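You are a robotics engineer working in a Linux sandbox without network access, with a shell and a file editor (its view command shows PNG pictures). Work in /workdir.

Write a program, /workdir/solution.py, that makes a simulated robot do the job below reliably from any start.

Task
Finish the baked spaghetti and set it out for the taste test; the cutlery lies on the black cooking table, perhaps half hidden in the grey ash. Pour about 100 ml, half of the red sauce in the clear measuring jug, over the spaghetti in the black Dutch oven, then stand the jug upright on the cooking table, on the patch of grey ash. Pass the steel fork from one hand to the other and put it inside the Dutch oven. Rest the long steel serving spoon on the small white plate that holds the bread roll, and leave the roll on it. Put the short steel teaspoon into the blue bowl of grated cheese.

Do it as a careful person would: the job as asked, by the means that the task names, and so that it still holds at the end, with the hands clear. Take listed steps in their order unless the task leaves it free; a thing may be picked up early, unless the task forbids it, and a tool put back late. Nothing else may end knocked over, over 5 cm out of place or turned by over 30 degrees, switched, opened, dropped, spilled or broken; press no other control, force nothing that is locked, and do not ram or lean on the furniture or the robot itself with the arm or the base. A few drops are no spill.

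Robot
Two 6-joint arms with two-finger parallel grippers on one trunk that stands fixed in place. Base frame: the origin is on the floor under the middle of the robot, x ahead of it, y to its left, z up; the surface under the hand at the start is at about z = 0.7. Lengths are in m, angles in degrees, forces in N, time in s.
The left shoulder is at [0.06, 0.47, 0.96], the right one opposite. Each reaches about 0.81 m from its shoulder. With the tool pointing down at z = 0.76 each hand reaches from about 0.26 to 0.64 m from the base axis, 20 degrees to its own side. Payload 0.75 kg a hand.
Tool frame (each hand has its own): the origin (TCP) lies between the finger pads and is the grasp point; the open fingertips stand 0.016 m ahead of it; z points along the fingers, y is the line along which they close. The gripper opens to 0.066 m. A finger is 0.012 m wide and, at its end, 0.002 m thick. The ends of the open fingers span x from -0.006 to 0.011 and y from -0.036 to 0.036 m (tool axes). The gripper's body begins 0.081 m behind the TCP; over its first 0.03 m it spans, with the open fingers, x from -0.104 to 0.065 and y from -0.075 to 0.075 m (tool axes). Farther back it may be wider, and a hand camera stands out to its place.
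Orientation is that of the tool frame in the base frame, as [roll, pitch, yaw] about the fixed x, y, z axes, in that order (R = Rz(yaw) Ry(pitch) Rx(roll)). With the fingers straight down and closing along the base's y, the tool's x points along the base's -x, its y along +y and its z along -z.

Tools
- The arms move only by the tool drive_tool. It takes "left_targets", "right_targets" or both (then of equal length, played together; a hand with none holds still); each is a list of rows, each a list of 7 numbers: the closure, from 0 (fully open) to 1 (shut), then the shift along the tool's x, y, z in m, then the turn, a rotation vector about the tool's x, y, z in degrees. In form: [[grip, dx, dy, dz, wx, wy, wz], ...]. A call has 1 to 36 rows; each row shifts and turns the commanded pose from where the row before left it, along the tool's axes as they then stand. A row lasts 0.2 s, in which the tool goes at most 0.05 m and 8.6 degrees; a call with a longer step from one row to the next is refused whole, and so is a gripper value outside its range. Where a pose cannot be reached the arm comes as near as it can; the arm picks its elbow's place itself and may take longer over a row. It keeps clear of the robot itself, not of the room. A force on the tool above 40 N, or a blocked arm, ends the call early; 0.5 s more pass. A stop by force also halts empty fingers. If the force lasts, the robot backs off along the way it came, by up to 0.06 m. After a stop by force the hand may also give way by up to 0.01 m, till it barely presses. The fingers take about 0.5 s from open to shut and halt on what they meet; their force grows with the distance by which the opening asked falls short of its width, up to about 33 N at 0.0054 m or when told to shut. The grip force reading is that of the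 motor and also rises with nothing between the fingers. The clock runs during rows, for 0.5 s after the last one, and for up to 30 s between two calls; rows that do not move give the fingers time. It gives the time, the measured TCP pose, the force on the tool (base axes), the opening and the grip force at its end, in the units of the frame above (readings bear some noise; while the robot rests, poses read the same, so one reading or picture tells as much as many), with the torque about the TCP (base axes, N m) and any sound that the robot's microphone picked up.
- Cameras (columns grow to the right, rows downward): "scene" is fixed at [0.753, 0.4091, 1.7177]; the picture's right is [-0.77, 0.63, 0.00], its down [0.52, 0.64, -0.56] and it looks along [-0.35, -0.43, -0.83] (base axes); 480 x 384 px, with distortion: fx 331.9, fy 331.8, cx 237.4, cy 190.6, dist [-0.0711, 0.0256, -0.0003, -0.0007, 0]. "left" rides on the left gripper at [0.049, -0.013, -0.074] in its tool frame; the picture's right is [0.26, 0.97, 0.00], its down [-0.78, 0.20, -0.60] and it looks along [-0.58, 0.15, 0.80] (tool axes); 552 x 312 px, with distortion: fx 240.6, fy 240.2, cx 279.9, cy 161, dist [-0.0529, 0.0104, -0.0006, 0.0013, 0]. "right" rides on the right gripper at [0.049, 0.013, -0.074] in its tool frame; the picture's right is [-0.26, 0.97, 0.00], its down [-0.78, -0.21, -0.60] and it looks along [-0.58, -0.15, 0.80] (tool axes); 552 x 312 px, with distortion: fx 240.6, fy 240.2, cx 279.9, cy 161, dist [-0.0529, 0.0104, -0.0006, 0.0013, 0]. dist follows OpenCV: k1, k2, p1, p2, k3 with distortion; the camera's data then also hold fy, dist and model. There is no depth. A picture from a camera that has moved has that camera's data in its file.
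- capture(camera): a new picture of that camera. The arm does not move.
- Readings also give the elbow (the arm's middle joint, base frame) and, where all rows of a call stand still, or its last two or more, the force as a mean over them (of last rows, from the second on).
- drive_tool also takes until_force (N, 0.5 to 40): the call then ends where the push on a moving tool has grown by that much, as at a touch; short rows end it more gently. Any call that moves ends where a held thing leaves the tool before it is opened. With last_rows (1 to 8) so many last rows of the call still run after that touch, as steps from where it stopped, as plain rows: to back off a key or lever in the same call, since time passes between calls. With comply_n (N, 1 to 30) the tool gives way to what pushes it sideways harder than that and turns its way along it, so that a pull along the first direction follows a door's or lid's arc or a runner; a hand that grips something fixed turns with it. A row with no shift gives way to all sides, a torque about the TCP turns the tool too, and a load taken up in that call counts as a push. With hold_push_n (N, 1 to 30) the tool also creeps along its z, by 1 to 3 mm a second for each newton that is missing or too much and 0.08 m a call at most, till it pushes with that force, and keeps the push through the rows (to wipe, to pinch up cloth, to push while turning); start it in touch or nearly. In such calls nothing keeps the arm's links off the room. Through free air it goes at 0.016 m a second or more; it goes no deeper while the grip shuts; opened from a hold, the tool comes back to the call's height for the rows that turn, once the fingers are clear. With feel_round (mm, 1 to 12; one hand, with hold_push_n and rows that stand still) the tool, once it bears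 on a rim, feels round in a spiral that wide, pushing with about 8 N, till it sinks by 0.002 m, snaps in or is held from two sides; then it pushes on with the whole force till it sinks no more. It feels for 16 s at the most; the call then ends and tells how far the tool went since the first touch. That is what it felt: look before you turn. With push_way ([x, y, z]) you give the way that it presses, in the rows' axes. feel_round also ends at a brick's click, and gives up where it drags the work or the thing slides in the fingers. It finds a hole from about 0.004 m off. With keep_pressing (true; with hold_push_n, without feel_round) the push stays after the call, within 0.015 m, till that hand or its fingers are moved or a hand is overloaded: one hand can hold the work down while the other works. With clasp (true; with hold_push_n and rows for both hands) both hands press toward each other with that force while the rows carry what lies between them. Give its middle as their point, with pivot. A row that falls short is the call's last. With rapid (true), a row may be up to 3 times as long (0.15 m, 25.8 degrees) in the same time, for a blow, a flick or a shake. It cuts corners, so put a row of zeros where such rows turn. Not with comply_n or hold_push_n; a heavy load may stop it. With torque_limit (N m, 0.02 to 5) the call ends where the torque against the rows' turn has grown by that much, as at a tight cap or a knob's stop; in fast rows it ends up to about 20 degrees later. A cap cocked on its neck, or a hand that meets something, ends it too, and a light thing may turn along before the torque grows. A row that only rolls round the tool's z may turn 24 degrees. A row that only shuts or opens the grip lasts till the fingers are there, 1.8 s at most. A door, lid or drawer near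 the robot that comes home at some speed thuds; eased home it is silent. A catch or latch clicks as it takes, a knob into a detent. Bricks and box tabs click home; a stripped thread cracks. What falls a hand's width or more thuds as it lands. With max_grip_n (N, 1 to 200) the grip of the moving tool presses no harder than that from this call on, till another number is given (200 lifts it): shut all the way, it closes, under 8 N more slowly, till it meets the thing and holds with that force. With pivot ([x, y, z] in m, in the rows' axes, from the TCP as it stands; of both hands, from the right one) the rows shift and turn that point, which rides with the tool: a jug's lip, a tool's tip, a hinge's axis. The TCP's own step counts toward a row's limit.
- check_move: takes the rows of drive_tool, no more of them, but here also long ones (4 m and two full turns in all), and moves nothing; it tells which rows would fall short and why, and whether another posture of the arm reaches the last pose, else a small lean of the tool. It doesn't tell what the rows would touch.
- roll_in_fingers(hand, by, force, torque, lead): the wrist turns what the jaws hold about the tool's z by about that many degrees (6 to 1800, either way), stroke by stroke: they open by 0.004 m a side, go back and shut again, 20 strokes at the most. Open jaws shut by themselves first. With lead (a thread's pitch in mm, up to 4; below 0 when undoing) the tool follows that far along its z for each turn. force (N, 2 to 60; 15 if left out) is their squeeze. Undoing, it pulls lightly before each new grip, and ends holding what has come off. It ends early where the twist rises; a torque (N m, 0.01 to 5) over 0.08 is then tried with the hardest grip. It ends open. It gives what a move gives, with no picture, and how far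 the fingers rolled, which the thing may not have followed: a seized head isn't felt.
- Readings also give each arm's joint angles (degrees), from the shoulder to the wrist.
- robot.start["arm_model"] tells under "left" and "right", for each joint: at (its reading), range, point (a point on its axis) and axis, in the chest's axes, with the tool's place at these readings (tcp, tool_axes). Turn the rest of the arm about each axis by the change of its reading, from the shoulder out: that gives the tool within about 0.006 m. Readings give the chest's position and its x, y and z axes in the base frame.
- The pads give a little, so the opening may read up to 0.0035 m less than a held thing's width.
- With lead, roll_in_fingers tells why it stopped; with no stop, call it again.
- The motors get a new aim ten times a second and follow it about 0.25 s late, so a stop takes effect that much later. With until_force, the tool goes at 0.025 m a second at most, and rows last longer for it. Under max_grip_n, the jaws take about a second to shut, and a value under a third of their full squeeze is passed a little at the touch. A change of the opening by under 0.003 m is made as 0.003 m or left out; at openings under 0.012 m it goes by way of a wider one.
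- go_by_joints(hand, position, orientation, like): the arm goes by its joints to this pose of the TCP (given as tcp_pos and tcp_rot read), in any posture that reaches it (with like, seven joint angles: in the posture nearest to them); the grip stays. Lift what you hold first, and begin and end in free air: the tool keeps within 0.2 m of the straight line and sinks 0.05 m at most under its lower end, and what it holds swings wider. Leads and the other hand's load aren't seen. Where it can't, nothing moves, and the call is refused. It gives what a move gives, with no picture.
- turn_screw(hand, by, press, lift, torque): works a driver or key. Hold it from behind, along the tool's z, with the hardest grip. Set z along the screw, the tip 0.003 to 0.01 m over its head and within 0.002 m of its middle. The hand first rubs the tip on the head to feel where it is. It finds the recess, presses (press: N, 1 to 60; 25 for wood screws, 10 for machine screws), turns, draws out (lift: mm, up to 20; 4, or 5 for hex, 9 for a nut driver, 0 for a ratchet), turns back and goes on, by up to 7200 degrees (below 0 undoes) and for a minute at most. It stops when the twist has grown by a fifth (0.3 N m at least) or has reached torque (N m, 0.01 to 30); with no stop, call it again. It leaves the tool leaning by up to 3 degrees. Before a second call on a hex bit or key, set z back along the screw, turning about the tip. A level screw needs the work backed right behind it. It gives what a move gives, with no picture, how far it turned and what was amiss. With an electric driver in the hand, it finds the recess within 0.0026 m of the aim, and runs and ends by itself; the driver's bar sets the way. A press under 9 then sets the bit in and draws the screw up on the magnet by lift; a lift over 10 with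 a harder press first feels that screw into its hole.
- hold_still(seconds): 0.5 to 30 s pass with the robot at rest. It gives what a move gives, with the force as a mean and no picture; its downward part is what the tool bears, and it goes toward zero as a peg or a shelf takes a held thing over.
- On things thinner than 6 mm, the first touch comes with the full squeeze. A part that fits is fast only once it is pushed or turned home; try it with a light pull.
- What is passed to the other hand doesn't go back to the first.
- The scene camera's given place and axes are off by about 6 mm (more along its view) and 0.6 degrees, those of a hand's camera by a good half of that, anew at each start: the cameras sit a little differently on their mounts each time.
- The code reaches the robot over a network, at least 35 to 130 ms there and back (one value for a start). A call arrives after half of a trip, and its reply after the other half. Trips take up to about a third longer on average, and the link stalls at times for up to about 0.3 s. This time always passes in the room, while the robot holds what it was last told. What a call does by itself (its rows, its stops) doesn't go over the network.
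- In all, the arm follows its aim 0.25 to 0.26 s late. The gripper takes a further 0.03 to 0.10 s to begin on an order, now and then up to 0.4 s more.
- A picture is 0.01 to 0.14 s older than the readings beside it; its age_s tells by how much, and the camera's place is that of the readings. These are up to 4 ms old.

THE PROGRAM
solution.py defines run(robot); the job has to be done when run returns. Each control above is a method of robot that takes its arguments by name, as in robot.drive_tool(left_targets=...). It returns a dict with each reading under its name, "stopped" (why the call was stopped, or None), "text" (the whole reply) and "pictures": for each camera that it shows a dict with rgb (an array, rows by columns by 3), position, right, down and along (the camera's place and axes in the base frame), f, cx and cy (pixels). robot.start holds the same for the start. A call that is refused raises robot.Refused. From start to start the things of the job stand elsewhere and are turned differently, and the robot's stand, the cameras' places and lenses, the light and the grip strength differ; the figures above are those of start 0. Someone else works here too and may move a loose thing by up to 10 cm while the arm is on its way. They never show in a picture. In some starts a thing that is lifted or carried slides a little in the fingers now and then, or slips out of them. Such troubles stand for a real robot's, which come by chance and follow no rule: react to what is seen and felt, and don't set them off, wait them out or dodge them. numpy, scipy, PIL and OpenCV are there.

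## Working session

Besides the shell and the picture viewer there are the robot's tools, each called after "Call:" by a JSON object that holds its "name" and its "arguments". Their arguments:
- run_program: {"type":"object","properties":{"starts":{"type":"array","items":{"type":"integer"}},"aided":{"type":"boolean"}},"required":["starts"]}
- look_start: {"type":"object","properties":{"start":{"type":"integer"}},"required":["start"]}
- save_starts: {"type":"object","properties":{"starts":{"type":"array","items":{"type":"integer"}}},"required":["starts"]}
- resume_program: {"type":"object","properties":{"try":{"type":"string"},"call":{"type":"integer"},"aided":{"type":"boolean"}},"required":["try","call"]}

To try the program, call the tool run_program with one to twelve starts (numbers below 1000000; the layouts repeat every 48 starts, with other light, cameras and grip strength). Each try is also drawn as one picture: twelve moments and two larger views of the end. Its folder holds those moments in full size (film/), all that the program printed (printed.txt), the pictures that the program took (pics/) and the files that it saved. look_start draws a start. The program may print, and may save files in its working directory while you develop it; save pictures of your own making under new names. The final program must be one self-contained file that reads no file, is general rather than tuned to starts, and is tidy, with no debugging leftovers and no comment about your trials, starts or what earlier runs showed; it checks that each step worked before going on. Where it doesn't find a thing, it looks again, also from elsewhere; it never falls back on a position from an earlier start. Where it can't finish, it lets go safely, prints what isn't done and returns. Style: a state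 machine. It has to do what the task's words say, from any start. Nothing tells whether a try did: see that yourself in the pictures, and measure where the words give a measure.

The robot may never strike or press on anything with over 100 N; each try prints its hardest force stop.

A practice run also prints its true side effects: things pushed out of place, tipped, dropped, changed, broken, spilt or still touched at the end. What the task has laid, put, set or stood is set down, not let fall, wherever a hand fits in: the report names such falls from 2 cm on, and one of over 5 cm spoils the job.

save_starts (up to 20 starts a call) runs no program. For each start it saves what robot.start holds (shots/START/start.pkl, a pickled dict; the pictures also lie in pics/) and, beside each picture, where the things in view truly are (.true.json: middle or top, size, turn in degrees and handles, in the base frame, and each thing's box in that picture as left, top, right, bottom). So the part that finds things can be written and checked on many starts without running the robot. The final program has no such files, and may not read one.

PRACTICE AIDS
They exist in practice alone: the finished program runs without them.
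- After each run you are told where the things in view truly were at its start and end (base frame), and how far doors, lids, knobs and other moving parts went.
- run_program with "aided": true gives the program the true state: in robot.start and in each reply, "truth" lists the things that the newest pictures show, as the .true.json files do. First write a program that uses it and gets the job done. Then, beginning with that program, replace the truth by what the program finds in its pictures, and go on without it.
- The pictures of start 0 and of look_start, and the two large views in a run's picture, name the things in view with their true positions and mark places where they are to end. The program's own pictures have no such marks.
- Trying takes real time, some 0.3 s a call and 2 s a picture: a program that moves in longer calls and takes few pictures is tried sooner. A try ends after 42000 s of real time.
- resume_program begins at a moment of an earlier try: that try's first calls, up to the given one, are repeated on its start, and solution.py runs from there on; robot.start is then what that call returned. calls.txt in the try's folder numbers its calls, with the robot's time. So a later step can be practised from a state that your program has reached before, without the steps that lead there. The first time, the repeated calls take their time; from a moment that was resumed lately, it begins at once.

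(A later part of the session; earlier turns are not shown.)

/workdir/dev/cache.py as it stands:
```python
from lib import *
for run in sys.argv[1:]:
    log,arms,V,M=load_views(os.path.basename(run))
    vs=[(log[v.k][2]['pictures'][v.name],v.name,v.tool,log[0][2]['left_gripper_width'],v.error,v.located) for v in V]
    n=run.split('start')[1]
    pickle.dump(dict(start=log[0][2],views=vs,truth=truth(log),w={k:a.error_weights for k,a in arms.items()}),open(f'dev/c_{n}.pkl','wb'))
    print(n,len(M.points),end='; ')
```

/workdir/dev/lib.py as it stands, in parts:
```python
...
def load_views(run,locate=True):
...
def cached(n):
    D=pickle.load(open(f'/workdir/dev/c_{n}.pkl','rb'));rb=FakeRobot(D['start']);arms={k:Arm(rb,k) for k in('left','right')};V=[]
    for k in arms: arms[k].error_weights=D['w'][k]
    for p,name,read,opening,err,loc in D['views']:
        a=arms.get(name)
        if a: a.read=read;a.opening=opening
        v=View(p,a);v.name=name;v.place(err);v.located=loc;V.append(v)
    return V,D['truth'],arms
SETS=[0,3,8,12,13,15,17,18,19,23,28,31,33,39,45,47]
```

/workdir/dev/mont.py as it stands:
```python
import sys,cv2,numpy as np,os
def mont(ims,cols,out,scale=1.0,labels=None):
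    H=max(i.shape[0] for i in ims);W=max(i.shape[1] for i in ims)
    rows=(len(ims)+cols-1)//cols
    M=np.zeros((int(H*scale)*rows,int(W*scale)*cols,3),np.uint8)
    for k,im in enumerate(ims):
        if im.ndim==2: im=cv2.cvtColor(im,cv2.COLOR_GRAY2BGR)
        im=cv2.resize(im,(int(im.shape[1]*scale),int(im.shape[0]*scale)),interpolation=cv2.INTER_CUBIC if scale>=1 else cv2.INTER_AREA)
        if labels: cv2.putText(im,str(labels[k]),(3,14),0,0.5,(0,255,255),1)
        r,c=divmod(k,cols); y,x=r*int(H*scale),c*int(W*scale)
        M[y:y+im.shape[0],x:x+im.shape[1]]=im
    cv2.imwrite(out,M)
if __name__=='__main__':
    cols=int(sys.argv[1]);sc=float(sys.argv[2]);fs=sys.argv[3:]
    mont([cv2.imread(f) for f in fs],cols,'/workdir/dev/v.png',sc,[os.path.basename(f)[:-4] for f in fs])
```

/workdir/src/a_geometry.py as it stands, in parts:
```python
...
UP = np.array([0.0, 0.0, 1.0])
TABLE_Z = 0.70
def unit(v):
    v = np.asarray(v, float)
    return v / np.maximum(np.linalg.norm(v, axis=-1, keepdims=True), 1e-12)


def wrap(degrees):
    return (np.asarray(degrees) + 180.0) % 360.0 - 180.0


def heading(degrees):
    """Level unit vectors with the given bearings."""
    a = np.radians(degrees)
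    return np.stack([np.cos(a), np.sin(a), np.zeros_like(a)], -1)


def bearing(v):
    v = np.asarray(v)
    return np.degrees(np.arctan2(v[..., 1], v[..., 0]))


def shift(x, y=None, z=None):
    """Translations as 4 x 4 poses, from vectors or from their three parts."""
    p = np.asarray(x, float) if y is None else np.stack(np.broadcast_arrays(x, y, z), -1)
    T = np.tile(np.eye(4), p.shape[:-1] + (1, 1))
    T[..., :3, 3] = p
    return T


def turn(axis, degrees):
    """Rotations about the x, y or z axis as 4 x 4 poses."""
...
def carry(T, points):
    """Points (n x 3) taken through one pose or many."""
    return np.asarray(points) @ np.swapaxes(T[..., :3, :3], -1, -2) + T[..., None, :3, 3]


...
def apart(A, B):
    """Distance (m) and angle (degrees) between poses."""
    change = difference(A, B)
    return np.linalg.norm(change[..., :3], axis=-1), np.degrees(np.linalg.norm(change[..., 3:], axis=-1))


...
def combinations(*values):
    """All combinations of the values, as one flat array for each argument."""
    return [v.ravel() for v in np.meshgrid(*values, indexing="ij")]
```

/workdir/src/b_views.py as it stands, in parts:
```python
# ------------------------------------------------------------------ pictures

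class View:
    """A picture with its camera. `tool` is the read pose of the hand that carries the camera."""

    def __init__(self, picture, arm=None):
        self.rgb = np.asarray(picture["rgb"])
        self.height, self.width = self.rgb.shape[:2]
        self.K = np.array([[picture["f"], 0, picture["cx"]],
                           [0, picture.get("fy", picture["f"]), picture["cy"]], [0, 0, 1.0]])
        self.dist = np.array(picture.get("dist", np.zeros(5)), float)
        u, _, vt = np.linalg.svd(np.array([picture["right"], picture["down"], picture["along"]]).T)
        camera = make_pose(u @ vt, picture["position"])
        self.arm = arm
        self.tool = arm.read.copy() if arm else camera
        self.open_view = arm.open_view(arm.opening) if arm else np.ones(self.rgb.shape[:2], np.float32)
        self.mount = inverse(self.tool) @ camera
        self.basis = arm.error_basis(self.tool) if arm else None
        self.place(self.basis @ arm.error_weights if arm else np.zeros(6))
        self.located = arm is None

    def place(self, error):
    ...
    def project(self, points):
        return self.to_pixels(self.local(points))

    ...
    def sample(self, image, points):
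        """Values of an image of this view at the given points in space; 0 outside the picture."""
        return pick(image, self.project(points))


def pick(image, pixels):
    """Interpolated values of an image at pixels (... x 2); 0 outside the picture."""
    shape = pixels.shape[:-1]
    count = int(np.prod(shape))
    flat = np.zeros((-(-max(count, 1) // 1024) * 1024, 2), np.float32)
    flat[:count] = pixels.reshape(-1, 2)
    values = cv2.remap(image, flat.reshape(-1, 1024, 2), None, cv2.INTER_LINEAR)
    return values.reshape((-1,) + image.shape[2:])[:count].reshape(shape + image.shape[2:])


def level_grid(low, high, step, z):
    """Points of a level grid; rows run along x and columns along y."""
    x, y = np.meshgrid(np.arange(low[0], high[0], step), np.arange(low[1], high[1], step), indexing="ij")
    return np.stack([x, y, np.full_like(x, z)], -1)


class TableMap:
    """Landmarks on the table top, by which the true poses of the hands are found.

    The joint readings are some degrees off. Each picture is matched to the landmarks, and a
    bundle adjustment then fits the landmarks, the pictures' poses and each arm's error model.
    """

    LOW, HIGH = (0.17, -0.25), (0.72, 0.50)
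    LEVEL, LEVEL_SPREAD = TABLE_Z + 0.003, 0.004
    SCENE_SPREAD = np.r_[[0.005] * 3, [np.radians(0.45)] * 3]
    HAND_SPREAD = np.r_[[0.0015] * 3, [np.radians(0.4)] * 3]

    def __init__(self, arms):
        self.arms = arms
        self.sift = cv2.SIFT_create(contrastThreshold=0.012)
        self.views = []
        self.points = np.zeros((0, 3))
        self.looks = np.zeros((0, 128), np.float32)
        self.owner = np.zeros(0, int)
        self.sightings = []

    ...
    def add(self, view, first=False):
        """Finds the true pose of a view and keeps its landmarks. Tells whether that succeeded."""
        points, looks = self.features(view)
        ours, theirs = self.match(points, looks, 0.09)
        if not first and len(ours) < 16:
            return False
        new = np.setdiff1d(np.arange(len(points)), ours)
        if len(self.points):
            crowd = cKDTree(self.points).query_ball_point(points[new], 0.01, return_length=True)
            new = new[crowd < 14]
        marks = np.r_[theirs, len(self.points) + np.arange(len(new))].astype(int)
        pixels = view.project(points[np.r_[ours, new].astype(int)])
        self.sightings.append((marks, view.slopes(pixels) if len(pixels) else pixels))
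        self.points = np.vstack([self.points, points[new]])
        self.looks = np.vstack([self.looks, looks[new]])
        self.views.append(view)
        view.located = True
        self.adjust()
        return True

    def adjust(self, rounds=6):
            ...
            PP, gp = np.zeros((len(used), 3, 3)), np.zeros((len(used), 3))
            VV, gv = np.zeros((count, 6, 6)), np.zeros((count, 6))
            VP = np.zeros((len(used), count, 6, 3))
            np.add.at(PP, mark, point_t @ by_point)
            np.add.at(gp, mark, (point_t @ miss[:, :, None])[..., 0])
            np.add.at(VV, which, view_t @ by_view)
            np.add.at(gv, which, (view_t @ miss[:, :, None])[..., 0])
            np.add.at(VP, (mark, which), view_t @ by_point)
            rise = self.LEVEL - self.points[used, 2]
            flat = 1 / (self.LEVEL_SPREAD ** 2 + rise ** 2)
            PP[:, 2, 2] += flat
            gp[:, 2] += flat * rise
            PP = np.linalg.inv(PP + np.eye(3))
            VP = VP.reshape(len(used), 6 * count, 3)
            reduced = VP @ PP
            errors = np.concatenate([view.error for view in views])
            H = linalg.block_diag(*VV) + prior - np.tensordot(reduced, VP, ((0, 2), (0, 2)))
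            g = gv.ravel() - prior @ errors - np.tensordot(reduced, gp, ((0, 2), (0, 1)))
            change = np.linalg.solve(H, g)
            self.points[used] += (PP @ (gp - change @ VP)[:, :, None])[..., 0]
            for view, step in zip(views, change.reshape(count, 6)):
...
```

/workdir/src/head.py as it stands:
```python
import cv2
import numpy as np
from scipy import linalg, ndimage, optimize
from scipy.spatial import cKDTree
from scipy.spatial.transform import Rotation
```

View /workdir/dev/v.png

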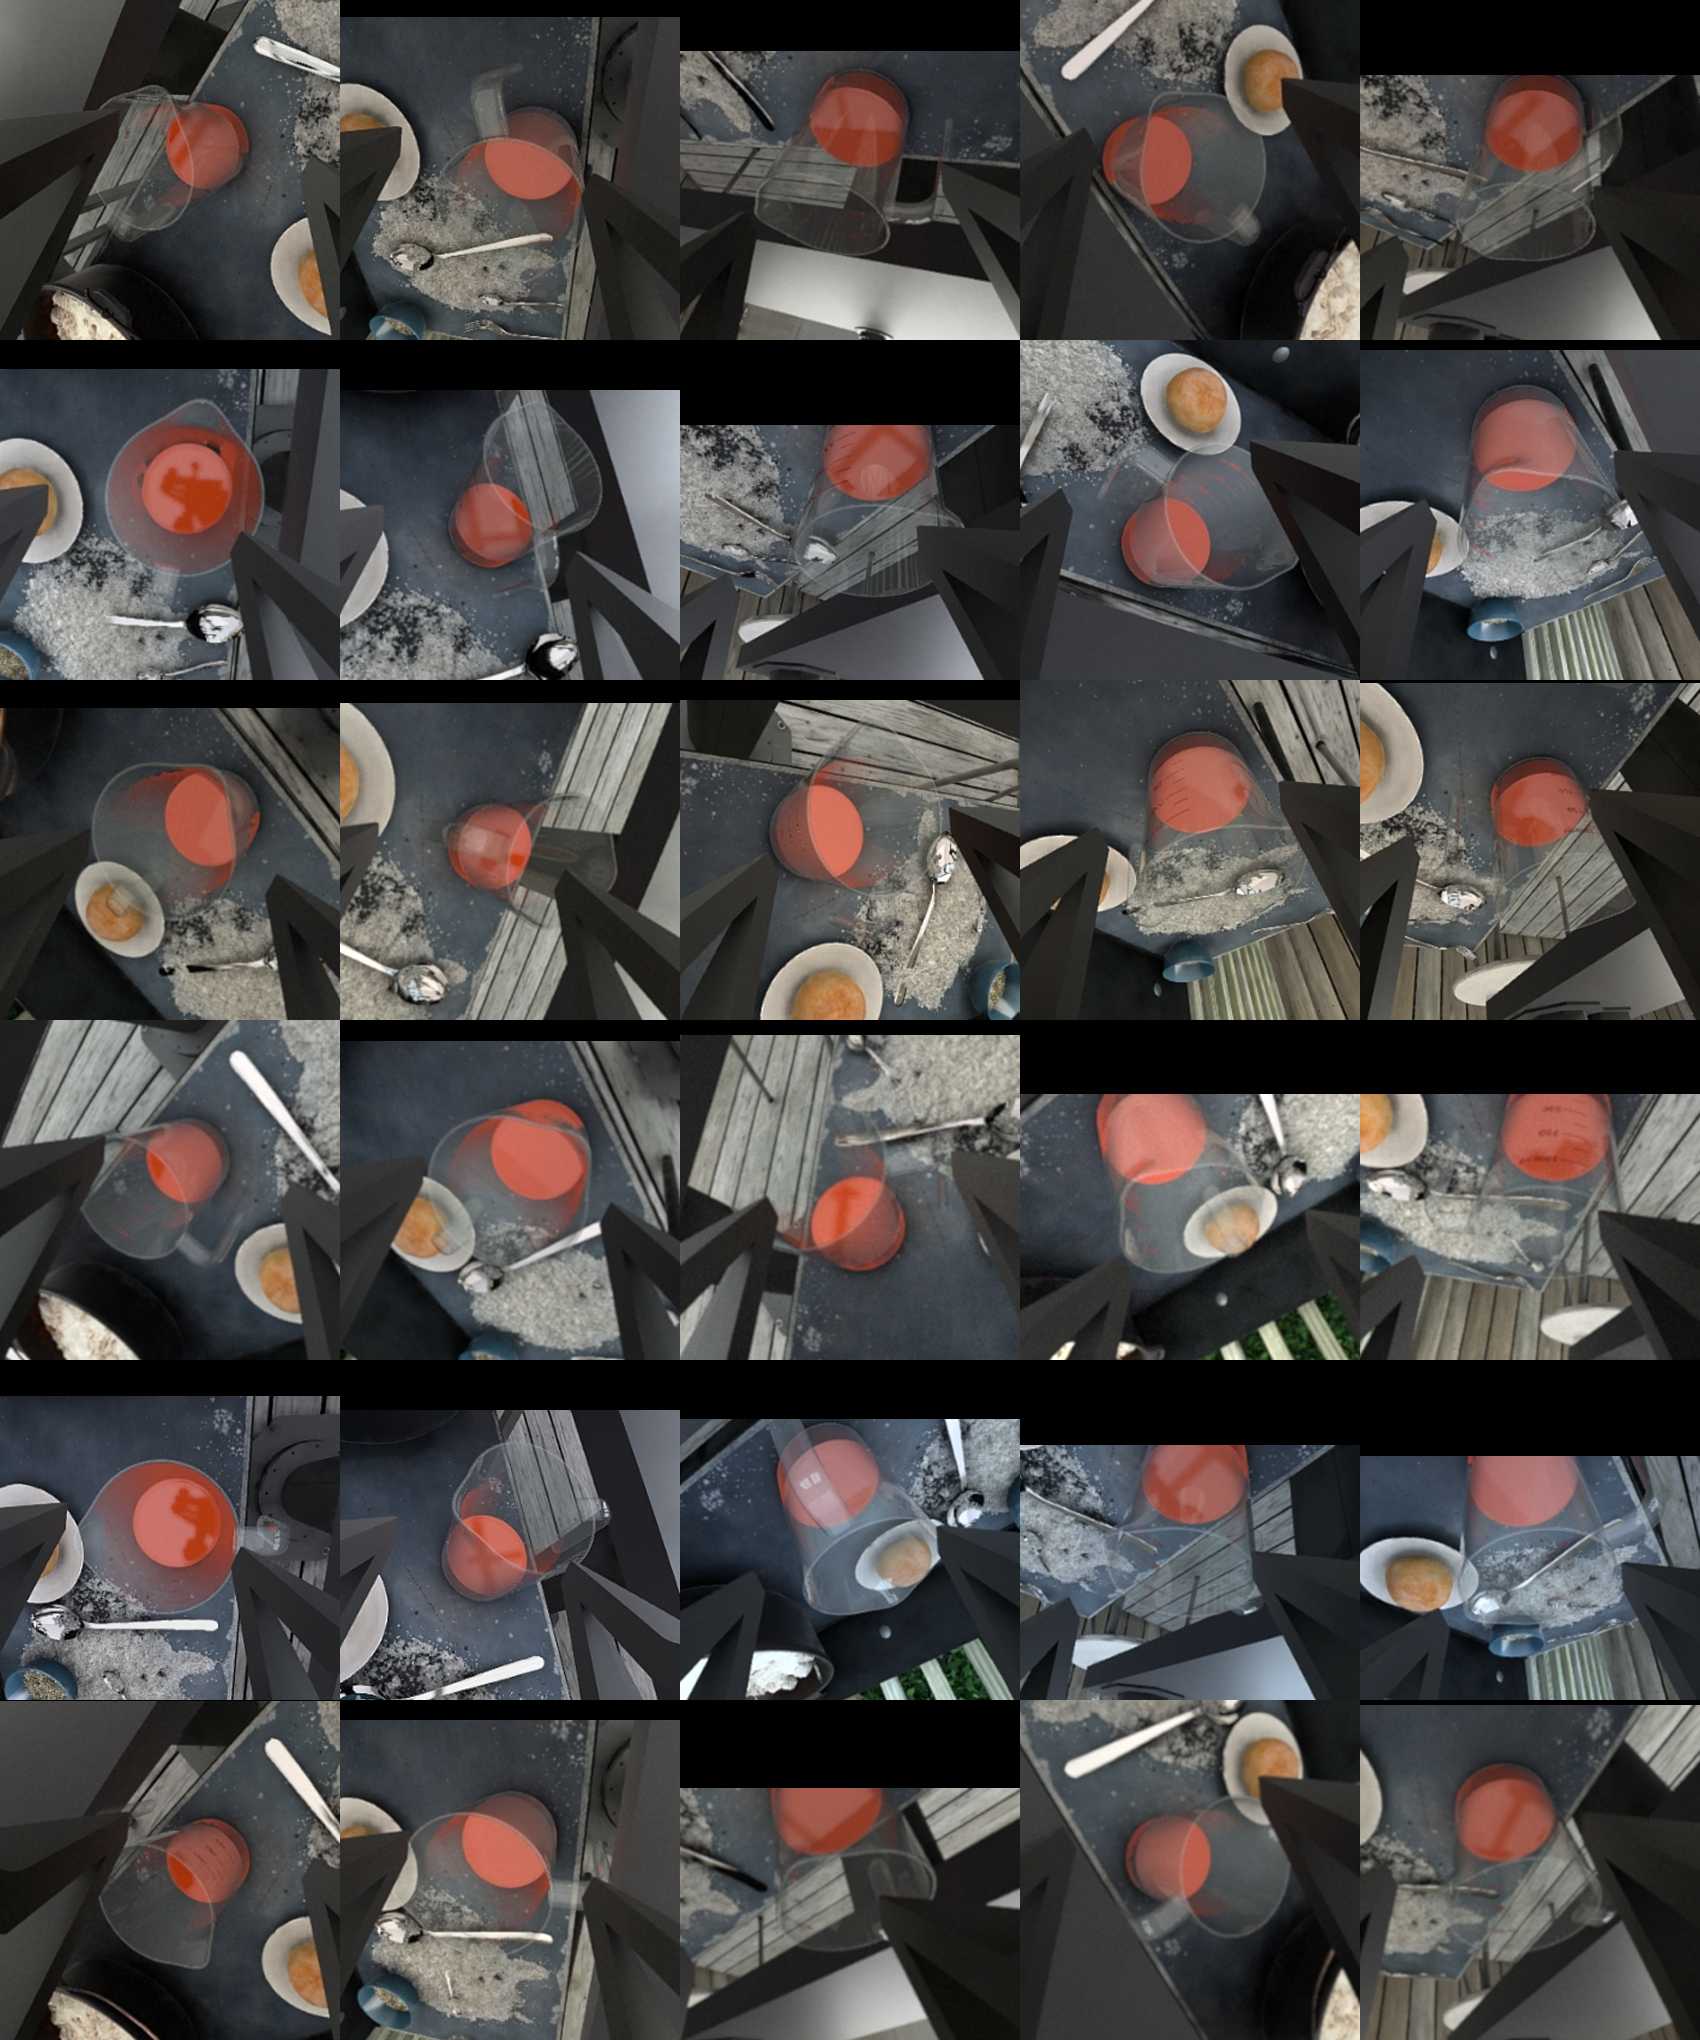

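```bash
cd /workdir && python3 - <<'EOF'
p='/workdir/src/b_views.py';s=open(p).read()
s=s.replace('''        self.located = arm is None
''','''        self.located = False
        self.layers = {}
''')
s=s.replace('''        return pick(image, self.project(points))

''','''        return pick(image, self.project(points))

    def colour(self, name):
        """How well each pixel fits a colour, from -1 to 1; 0 where the fingers hide the view."""
        if name not in self.layers:
            rgb = cv2.GaussianBlur(self.rgb.astype(np.float32), (0, 0), 0.7) + 6
            warm, yellow = np.log(rgb[..., 0] / rgb[..., 1]), np.log(rgb[..., 1] / rgb[..., 2])
            values = np.stack([warm, yellow, warm - yellow, rgb.max(-1) / 400], -1)
            low, high = np.array(COLOURS[name], np.float32).T
            inside = np.minimum(values - low, high - values).min(-1)
            self.layers[name] = np.clip(inside / 0.04, -1, 1) * self.open_view
        return self.layers[name]

    def edges(self, blur):
        if blur not in self.layers:
            self.layers[blur] = edge_field(self.rgb, self.open_view, blur)
        return self.layers[blur]


def edge_field(rgb, usable, blur):
    """The direction of the edge at each pixel as (cos 2a, sin 2a), shortened where the edge is faint."""
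    image = np.sqrt(rgb.astype(np.float32) + 8)
    dx, dy = (cv2.Scharr(image, -1, *order, scale=1 / 32) for order in ((1, 0), (0, 1)))
    mean = np.full((1, 3), 1 / 3, np.float32)
    xx, yy, xy = (cv2.transform(a * b, mean) for a, b in ((dx, dx), (dy, dy), (dx, dy)))
    strength = (xx + yy + 0.006) ** 0.75
    field = np.dstack([(yy - xx) / strength * usable, -2 * xy / strength * usable])
    return cv2.GaussianBlur(field, (0, 0), blur)


def doubled(directions):
    """Plane directions as (cos 2a, sin 2a)."""
    x, y = directions[..., 0], directions[..., 1]
    return np.stack([x * x - y * y, 2 * x * y], -1) / (x * x + y * y + 1e-12)[..., None]

''')
s=s.replace('''# ------------------------------------------------------------------ pictures
''','''# ------------------------------------------------------------------ pictures

# Ranges of log(red / green), log(green / blue), their difference and the brightness.
COLOURS = {
    "sauce": [(0.38, 3.0), (-0.2, 1.5), (0.18, 3.0), (0.15, 1.0)],
    "bread": [(0.16, 0.7), (0.14, 0.9), (-0.4, 0.16), (0.25, 1.0)],
    "blue": [(-1.0, -0.10), (-0.35, 0.25), (-1.0, -0.12), (0.05, 1.0)],
    "cheese": [(-0.1, 0.25), (0.08, 0.5), (-0.4, 0.0), (0.15, 0.55)],
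    "pale": [(-0.12, 0.25), (-0.15, 0.3), (-0.25, 0.15), (0.30, 1.0)],
    "black": [(-0.5, 0.7), (-0.5, 0.5), (-0.3, 0.5), (-1.0, 0.19)],
}

''')
open(p,'w').write(s)
EOF
cat > src/d_things.py <<'EOF'
# ------------------------------------------------------------------ things

def resampled(curve, step):
    """Evenly spaced points along a polyline, and its directions there."""
    curve = np.asarray(curve, float)
    along = np.r_[0, np.cumsum(np.linalg.norm(np.diff(curve, axis=0), axis=1))]
    marks = np.linspace(0, along[-1], max(int(along[-1] / step), 1) + 1)
    ends = np.stack([np.interp(marks, along, part) for part in curve.T], -1)
    return (ends[1:] + ends[:-1]) / 2, unit(np.diff(ends, axis=0))


def ring(radius, z, count=72):
    return heading(np.linspace(0, 360, count + 1)) * np.reshape(radius, (-1, 1)) + UP * z


def turned_surface(profile, step=0.007):
    """Points on the surface that a profile of (radius, height) sweeps round the z axis."""
    samples = np.vstack([profile[:1], resampled(profile, step)[0], profile[-1:]])
    return np.vstack([ring(r, z, int(2 * np.pi * r / step) + 1) for r, z in samples])


class Shape:
    """A thing's form in its own frame, whose origin is on the table under it.

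    `curves` show as edges in pictures, `patches` are points of known colour and `surface` serves to
    keep clear of the thing. A round thing has a `radius`.
    """

    def __init__(self, curves, surface, patches=(), radius=0.0, step=0.006):
        parts = [resampled(curve, step) for curve in curves]
        self.outline, self.tangents = (np.vstack(part) for part in zip(*parts))
        self.surface, self.patches, self.radius = surface, patches, radius
        self.height = surface[:, 2].max()


class Cutlery(Shape):
    """A piece of cutlery, from its stations (x towards the head, half width, height of its edge)."""

    def __init__(self, stations, balance, extra=()):
        self.stations, self.balance = np.array(stations), balance
        sides = [self.stations * [1, side, 1] for side in (1, -1)]
        edge = np.vstack([resampled(self.stations, 0.005)[0], self.stations[[0, -1]]])
        surface = np.vstack([edge * [1, share, 1] for share in (-1, 0, 1)])
        super().__init__(sides + list(extra), surface, step=0.004)
        self.tail, self.head = self.stations[[0, -1], 0]

    def at(self, x):
        """The point of the middle line at x."""
        return np.stack([x, np.zeros_like(x), np.interp(x, self.stations[:, 0], self.stations[:, 2])], -1)

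    def width(self, x):
        return 2 * np.interp(x, self.stations[:, 0], self.stations[:, 1])


def spoon_bowl(first, last, half_width, low, high):
    a = np.radians(np.linspace(12, 180, 12))
    share = (1 - np.cos(a)) / 2
    return np.c_[first + (last - first) * share, half_width * np.sin(a) * (1 + 0.1 * np.cos(a)), low + (high - low) * share].tolist()


def jug_shape():
    """The jug, with its handle along x."""
    rim = ring(0.060 + 0.0115 * np.exp(-((np.linspace(0, 360, 145) - 180) / 17) ** 2), 0.145, 144)
    bar = np.array([[0.060, 0, 0.134], [0.085, 0, 0.134], [0.096, 0, 0.128], [0.099, 0, 0.115], [0.099, 0, 0.040]])
    sides = [bar + [0, y, 0] for y in (-0.01, 0.01)]
    surface = np.vstack([turned_surface([(0.047, 0), (0.060, 0.145)]), rim] + [resampled(side, 0.005)[0] for side in sides])
    patches = [("sauce", np.vstack([ring(0.02, 0.025, 6), ring(0.038, 0.025, 12)]), 1.0)]
    return Shape([rim, ring(0.0472, 0.034)] + sides, surface, patches, 0.06, step=0.005)


SHAPES = {
    "jug": jug_shape(),
    "oven": Shape([ring(0.155, 0.153)], turned_surface([(0.15, 0), (0.163, 0.153), (0.148, 0.153), (0.145, 0.11)], 0.009),
                  [("pale", np.vstack([ring(0.05, 0.09, 8), ring(0.095, 0.09, 16)]), 1.0), ("black", ring(0.155, 0.15, 16), 0.5)],
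                  0.163, step=0.012),
    "plate": Shape([ring(0.080, 0.020)], turned_surface([(0.045, 0.009), (0.080, 0.020)]),
                   [("bread", ring(0.015, 0.04, 8), 0.6), ("pale", ring(0.068, 0.017, 16), 1.0), ("pale", ring(0.092, 0.02, 16), -0.5)], 0.08),
    "roll": Shape([ring(0.040, 0.028)], turned_surface([(0.038, 0.012), (0.042, 0.028), (0.03, 0.046), (0.0, 0.052)]),
                  [("bread", ring(0.028, 0.035, 12), 1.0), ("bread", ring(0.054, 0.03, 12), -1.0)], 0.042),
    "bowl": Shape([ring(0.0525, 0.056)], turned_surface([(0.035, 0.0), (0.046, 0.025), (0.0525, 0.056)]),
                  [("blue", ring(0.047, 0.05, 16), 1.0), ("cheese", ring(0.015, 0.025, 8), 0.7)], 0.0525),
    "serving spoon": Cutlery([[-0.134, 0.002, 0.003], [-0.127, 0.0085, 0.003], [-0.05, 0.0065, 0.010], [0.04, 0.004, 0.018]]
                             + spoon_bowl(0.049, 0.134, 0.0285, 0.017, 0.021), 0.03),
    "fork": Cutlery([[-0.0975, 0.002, 0.003], [-0.093, 0.0055, 0.003], [0.01, 0.0035, 0.014], [0.022, 0.005, 0.012],
                     [0.04, 0.0125, 0.007], [0.06, 0.0125, 0.008], [0.0975, 0.011, 0.021]], 0.0,
                    [[[0.05, y, 0.007], [0.06, y, 0.008], [0.0975, y, 0.021]] for y in (-0.0065, 0, 0.0065)]),
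    "teaspoon": Cutlery([[-0.07, 0.001, 0.002], [-0.066, 0.0045, 0.002], [0.024, 0.0025, 0.012]]
                        + spoon_bowl(0.027, 0.07, 0.0145, 0.011, 0.014), 0.008),
}
CUTLERY = ("serving spoon", "fork", "teaspoon")


class Thing:
    """A thing of the job. While an arm holds it, `held` is that arm and `grip` the tool's pose in its frame."""

    def __init__(self, name, pose):
        self.name, self.shape, self.pose = name, SHAPES[name], pose
        self.held = self.grip = None

    @property
    def centre(self):
        return self.pose[:3, 3]

    def points(self):
        return carry(self.pose, self.shape.surface)


def lying(x, y, yaw):
    """Poses of things that stand or lie on the table."""
    return shift(x, y, TABLE_Z) @ turn("z", yaw)

EOF
cat > src/f_finding.py <<'EOF'
# ------------------------------------------------------------------ finding things

def edge_support(view, shape, poses, blur):
    """For each pose and outline point, how well the picture's edges run along the outline."""
    points = carry(poses, shape.outline)
    here = view.project(points)
    onward = view.project(carry(poses, shape.outline + 0.002 * shape.tangents))
    return (pick(view.edges(blur), here) * doubled(onward - here)).sum(-1)


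def colour_support(view, shape, poses):
    return sum(weight * view.sample(view.colour(colour), carry(poses, points)).mean(-1)
               for colour, points, weight in shape.patches)


def in_sight(view, shape, pose):
    """The share of a thing's outline that lies in the open part of a picture."""
    return view.sample(view.open_view, carry(pose, shape.outline)).mean()


def support(views, shape, poses, step=0.0):
    """How well the pictures bear out each of the poses, which lie `step` apart."""
    total = np.zeros(poses.shape[:-2])
    for view in views:
        pixels = step * view.K[0, 0] / np.linalg.norm(view.eye - poses.reshape(-1, 4, 4)[0, :3, 3])
        blur = 0.6 if pixels < 1.3 else 1.2 if pixels < 2.6 else 2.4
        total += edge_support(view, shape, poses, blur).mean(-1) + 0.15 * colour_support(view, shape, poses)
    return total


def refine(views, shape, pose, reach=0.008, turning=True):
    """The best pose on the table within about `reach` of the given one."""
    views = [view for view in views if in_sight(view, shape, pose) > 0.15]
    lever = np.abs(shape.outline[:, 0]).max()
    step = reach / 2
    while step > 0.0002:
        span = np.arange(-2, 3) * step
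        x, y, yaw = combinations(span, span, np.degrees(span / lever) if turning else [0])
        poses = pose @ shift(x, y, 0) @ turn("z", yaw)
        pose = poses[np.argmax(support(views, shape, poses, step) - 1e-3 * np.hypot(x, y))]
        step /= 2.2
    return pose


def evidence(views, shape, pose):
    """The mean support of a pose in the pictures that show it, and how many whole sightings these make."""
    sight = sum(in_sight(view, shape, pose) for view in views)
    return float(support(views, shape, pose[None])[0] / max(sight, 0.5)), sight


def peaks(scores, poses, count, spacing):
    """The best poses that lie apart from each other."""
    scores, found = scores.copy(), []
    for _ in range(count):
        found.append(poses[np.argmax(scores)])
        scores[np.linalg.norm(poses[:, :2, 3] - found[-1][:2, 3], axis=1) < spacing] = -np.inf
    return found


def find_round(views, shape, low, high):
    """The pose of a round thing whose centre lies between the given corners."""
    poses = shift(level_grid(low, high, 0.008, TABLE_Z).reshape(-1, 3))
    scores = sum(colour_support(view, shape, poses) for view in views)
    found = np.array([refine(views, shape, pose, 0.012, turning=False) for pose in peaks(scores, poses, 2, 0.03)])
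    return found[np.argmax(support(views, shape, found))]


def find_handle(views, pose):
    """The jug's pose with its handle, and by how much it beats other turns of the jug."""
    shape, yaws = SHAPES["jug"], np.arange(0, 360, 3.0)
    poses = pose @ turn("z", yaws)
    scores = support(views, shape, poses, 0.002)
    best = np.argmax(scores)
    others = scores[np.abs(wrap(yaws - yaws[best])) > 25]
    return refine(views, shape, poses[best], 0.003), (scores[best] - others.max()) / others.std()

EOF
cat > dev/t14.py <<'EOF'
from lib import *
NM={'jug':'measuring jug','oven':'dutch oven','plate':'bread plate','roll':'bread plate','bowl':'parmesan bowl'}
def jug_truth(T):
    j=T['measuring jug'];c=np.array(j['centre']);h=unit((np.array(j['handles'][0])-c)*[1,1,0]);ax=c-.015*h;return lying(ax[0],ax[1],bearing(h))
if __name__=='__main__':
  out={}
  for n in SETS:
    V,T,arms=cached(n);H=V[2:];s=f'{n:2d} ';t=time.time();out[n]={}
    for k in NM:
        P=find_round(H,SHAPES[k],(.22,-.55),(.68,.45));c=np.array(T[NM[k]]['centre'])
        if k=='jug':
            P,m=find_handle(H,P);J=jug_truth(T);c=J[:3,3];s+=f'yaw {wrap(bearing(P[:3,0])-bearing(J[:3,0])):6.1f} m{m:.1f} '
        e=evidence(H,SHAPES[k],P);s+=f'{k} {(P[0,3]-c[0])*1e3:3.0f} {(P[1,3]-c[1])*1e3:3.0f} e{e[0]:.2f} n{e[1]:.0f}| ';out[n][k]=P
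    print(s,round(time.time()-t,1))
  pickle.dump(out,open('dev/round.pkl','wb'))
EOF
python3 dev/t14.py
```

```text
 0 yaw   -0.2 m5.6 jug  -6  -2 e0.54 n6| oven  -5  -9 e0.82 n2| plate  -8  -0 e1.56 n5| roll  -7   5 e0.54 n3| bowl -10  -4 e0.75 n7|  2.7
 3 yaw   -0.1 m4.5 jug  -2  -0 e0.57 n8| oven -15 -15 e0.48 n2| plate  -6  -2 e1.36 n6| roll  -8  -9 e0.44 n7| bowl  -7 -10 e0.65 n8|  2.4
 8 yaw    0.4 m2.4 jug  -4   1 e0.50 n6| oven  -3   6 e0.67 n2| plate  -7  -0 e1.31 n5| roll  -0  -2 e0.46 n4| bowl  -7  -8 e0.70 n7|  2.3
12 yaw   -0.2 m3.7 jug  -8  -3 e0.60 n6| oven -18 -15 e0.56 n2| plate -13  -6 e1.25 n5| roll  -9  -5 e0.53 n5| bowl -16 -12 e0.70 n7|  2.5
13 yaw   -0.6 m6.0 jug -11   0 e0.49 n7| oven  -8  -8 e0.60 n2| plate -14  -1 e1.30 n6| roll -11   2 e0.54 n5| bowl -17  -9 e0.70 n7|  2.4
15 yaw    0.2 m2.7 jug   4  -2 e0.52 n5| oven   7   2 e0.64 n2| plate  -1  -1 e1.52 n6| roll  -3  -6 e0.49 n5| bowl  -3  -5 e0.68 n8|  2.3
17 yaw    1.5 m5.3 jug   1   1 e0.54 n7| oven  -7 -10 e0.67 n2| plate  -2  -1 e1.41 n6| roll  -4   7 e0.46 n5| bowl  -5  -9 e0.57 n7|  2.5
18 yaw    0.2 m6.1 jug  -0   1 e0.46 n6| oven   1  -0 e0.57 n3| plate  -3  -0 e1.20 n5| roll  -0   4 e0.50 n5| bowl  -2  -2 e0.69 n9|  2.7
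19 yaw    0.3 m4.8 jug  -7   0 e0.46 n8| oven  -5   7 e0.62 n2| plate -10  -0 e1.30 n6| roll -14  -5 e0.54 n6| bowl -16 -10 e0.76 n6|  2.7
23 yaw    0.9 m2.5 jug -11   4 e0.62 n5| oven  -7  -6 e0.51 n3| plate -15   5 e1.20 n6| roll -11  10 e0.52 n5| bowl -16   5 e0.68 n7|  2.7
28 yaw   -0.5 m3.7 jug  -5   1 e0.58 n5| oven  -9  17 e0.82 n2| plate  -9  -0 e1.36 n4| roll  -6   3 e0.50 n4| bowl -11  -5 e0.68 n6|  2.5
31 yaw   -0.2 m3.8 jug  -0  -3 e0.50 n7| oven  -1  -5 e0.58 n2| plate  -5  -5 e1.32 n5| roll  -6  -1 e0.42 n6| bowl  -7  -9 e0.79 n6|  2.7
33 yaw   -1.5 m3.0 jug  -9   4 e0.48 n7| oven   3  15 e0.58 n2| plate -11   5 e1.42 n5| roll -24  11 e0.48 n4| bowl -22  -6 e0.69 n6|  2.6
39 yaw   -0.7 m5.0 jug  -5   0 e0.61 n6| oven  17 -13 e0.45 n2| plate -10  -1 e1.28 n5| roll  -7   1 e0.54 n4| bowl -13  -7 e0.74 n7|  2.6
45 yaw    0.0 m2.2 jug -14   3 e0.49 n8| oven -26  -6 e0.59 n3| plate -23   2 e1.07 n6| roll -23  -5 e0.50 n5| bowl -23 -13 e0.47 n8|  2.6
47 yaw    0.4 m3.4 jug  -2   3 e0.57 n5| oven   6   8 e0.56 n3| plate  -7   2 e1.18 n5| roll  -2   2 e0.47 n5| bowl -15  -4 e0.72 n8|  2.7
```

```bash
cd /workdir && python3 - <<'EOF'
p='/workdir/src/b_views.py';s=open(p).read()
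s=s.replace('''            rise = self.LEVEL - self.points[used, 2]
            flat = 1 / (self.LEVEL_SPREAD ** 2 + rise ** 2)
            PP[:, 2, 2] += flat
            gp[:, 2] += flat * rise
''','''            rise = self.heights[used] - self.points[used, 2]
            flat = self.LEVEL_SPREAD ** 2 / (self.LEVEL_SPREAD ** 2 + rise ** 2) ** 2
            plane = np.c_[self.points[used, :2], np.ones(len(used))]
            PP[:, 2, 2] += flat
            gp[:, 2] += flat * (plane @ np.linalg.solve(plane.T * flat @ plane, plane.T * flat @ rise))
''')
s=s.replace('''        self.owner = np.zeros(0, int)
''','''        self.heights = np.zeros(0)
''')
s=s.replace('''        self.looks = np.vstack([self.looks, looks[new]])
''','''        self.looks = np.vstack([self.looks, looks[new]])
        ash = cv2.GaussianBlur(view.colour("pale"), (0, 0), 4)
        self.heights = np.r_[self.heights, TABLE_Z + self.ASH_DEPTH * (view.sample(ash, points[new]) > 0)]
''')
s=s.replace('''    LEVEL, LEVEL_SPREAD = TABLE_Z + 0.003, 0.004
''','''    LEVEL, LEVEL_SPREAD, ASH_DEPTH = TABLE_Z + 0.003, 0.004, 0.005
''')
open(p,'w').write(s)
EOF
cat > dev/t15.py <<'EOF'
from lib import *
ims=[]
for run in ('008_start45','008_start12','007_start0'):
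    log,arms,V,M=load_views(run);M.adjust()
    marks=np.concatenate([m for m,_ in M.sightings]);cnt=np.bincount(marks);P=M.points[cnt>=3];h=M.heights[cnt>=3]
    print(len(P),[np.percentile(P[h==k,2]*1e3-700,[10,25,50,75,90]) for k in np.unique(h)])
    im=np.zeros((560,600,3),np.uint8)
    for p in P:
        c=cv2.applyColorMap(np.uint8([[np.clip((p[2]-.696)/.016*255,0,255)]]),cv2.COLORMAP_JET)[0,0]
        cv2.circle(im,(int((.48-p[1])*1000),int((.72-p[0])*1000)),3,c.tolist(),-1)
    ims.append(im)
mont(ims,3,'dev/v.png')
EOF
python3 dev/t15.py; python3 dev/cache.py runs/006_start3 runs/007* >/dev/null & python3 dev/cache.py runs/008* > /dev/null; wait; python3 dev/t14.py
```

```text
413 [array([-0.8, -0. ,  0.7,  1.8,  3.2]), array([0.5, 2.9, 4.2, 5.9, 7.6])]
333 [array([-0.8, -0.2,  0.4,  1. ,  1.9]), array([0.9, 2.4, 4.5, 5.7, 6.6])]
322 [array([-0.4,  0.1,  0.7,  1.2,  1.9]), array([0.6, 1.4, 3.7, 5.5, 6.9])]
 0 yaw   -0.0 m5.2 jug  -3  -2 e0.54 n6| oven  -2 -11 e0.76 n2| plate  -3   1 e1.47 n5| roll  -6   8 e0.56 n3| bowl  -6  -1 e0.74 n7|  3.0
 3 yaw   -0.2 m4.9 jug   0  -0 e0.61 n8| oven  -1 -11 e0.54 n2| plate  -1  -1 e1.47 n6| roll  -3  -8 e0.42 n7| bowl   0  -3 e0.79 n8|  2.6
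 8 yaw   -0.6 m3.5 jug   2  -1 e0.52 n6| oven  -6   0 e0.62 n2| plate   1  -0 e1.43 n5| roll  11  -2 e0.44 n4| bowl   1  -2 e0.80 n7|  2.5
12 yaw   -0.2 m4.3 jug  -3  -3 e0.61 n6| oven   3  -2 e0.53 n3| plate  -5  -4 e1.40 n5| roll   0  -1 e0.52 n5| bowl  -2  -5 e0.81 n7|  2.5
13 yaw    0.3 m5.8 jug  -4   0 e0.51 n7| oven   2  -9 e0.56 n2| plate  -4   0 e1.64 n6| roll -10  -5 e0.52 n5| bowl  -4   0 e1.06 n7|  2.4
15 yaw   -0.2 m1.5 jug   9  -2 e0.54 n5| oven  12  -0 e0.65 n2| plate   8   1 e1.45 n6| roll   6   8 e0.50 n5| bowl   6   2 e0.81 n8|  2.3
17 yaw    0.5 m5.6 jug   4   1 e0.56 n7| oven  -9 -12 e0.66 n2| plate   3   2 e1.42 n6| roll  -0  10 e0.46 n5| bowl   2  -1 e0.74 n7|  2.3
18 yaw   -0.3 m6.4 jug   1   1 e0.51 n6| oven   6   3 e0.54 n3| plate  -0   0 e1.38 n5| roll   4   3 e0.51 n6| bowl   1   1 e0.77 n10|  2.3
19 yaw    0.2 m4.9 jug  -4   1 e0.48 n8| oven  -2   8 e0.61 n2| plate  -5   1 e1.59 n6| roll  -9  -6 e0.51 n6| bowl  -5  -3 e1.00 n6|  2.4
23 yaw    0.7 m2.5 jug  -7   2 e0.61 n5| oven  -7 -16 e0.45 n3| plate  -9   4 e1.33 n6| roll  -5  10 e0.50 n5| bowl  -8   6 e0.85 n7|  2.3
28 yaw   -0.1 m4.0 jug  -1   0 e0.59 n5| oven   3  -1 e0.69 n2| plate  -3   0 e1.51 n4| roll   1   3 e0.52 n4| bowl  -4  -3 e0.82 n6|  2.4
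31 yaw    0.8 m4.6 jug   3  -3 e0.50 n7| oven   3  -9 e0.62 n2| plate   1  -4 e1.44 n5| roll   1   1 e0.41 n6| bowl   5  -5 e0.92 n6|  2.5
33 yaw   -0.1 m4.2 jug  -5   7 e0.49 n7| oven  -8  -8 e0.59 n2| plate  -8   8 e1.35 n5| roll -12   4 e0.49 n4| bowl -13   3 e0.83 n6|  2.5
39 yaw    0.2 m4.9 jug  -1   1 e0.62 n6| oven   3   4 e0.47 n3| plate  -4   1 e1.44 n5| roll   2   3 e0.54 n4| bowl  -4   0 e0.88 n7|  2.4
45 yaw   -0.2 m2.2 jug -11   5 e0.46 n8| oven  -7   0 e0.57 n3| plate -15   4 e1.06 n6| roll -15  -1 e0.47 n5| bowl -15  -2 e0.65 n8|  2.4
47 yaw    1.1 m3.2 jug  -2   5 e0.54 n5| oven  11   5 e0.60 n2| plate  -7   5 e1.19 n5| roll   2   4 e0.49 n5| bowl  -9   3 e0.83 n8|  2.4
```

View /workdir/dev/v.png

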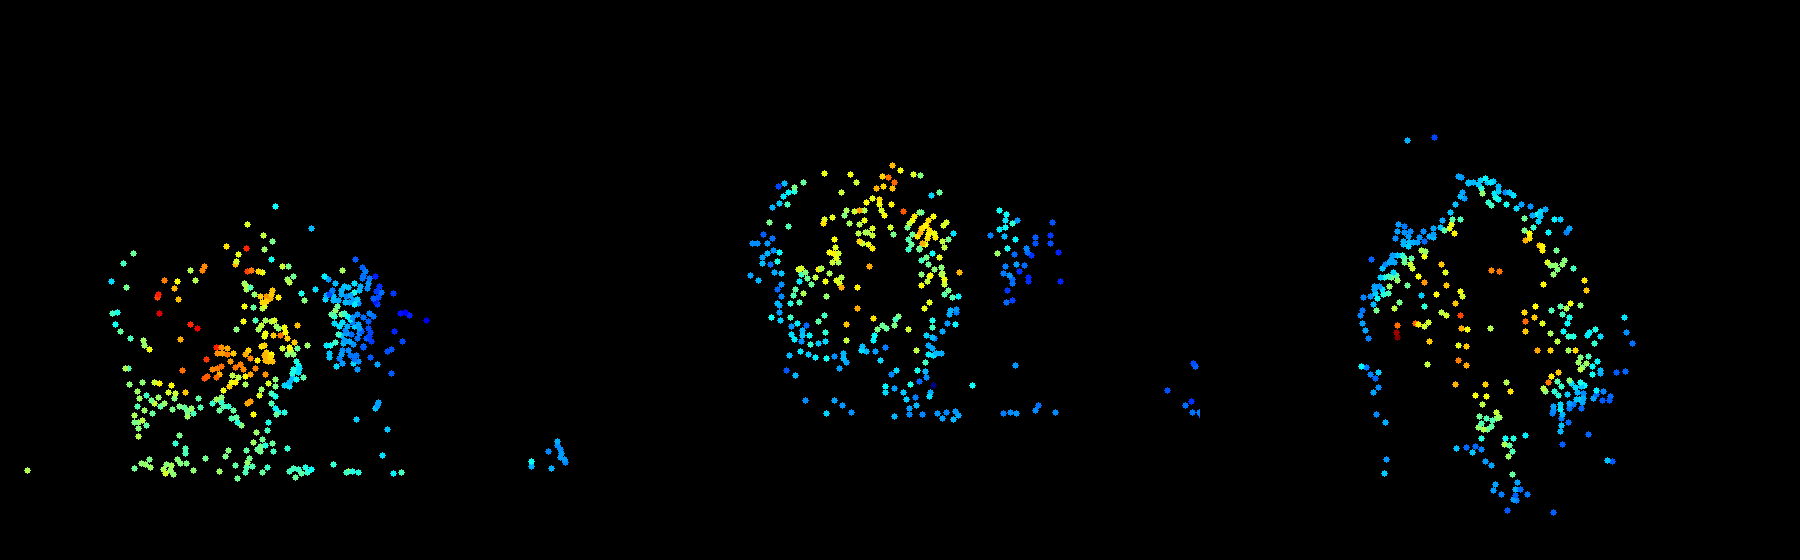

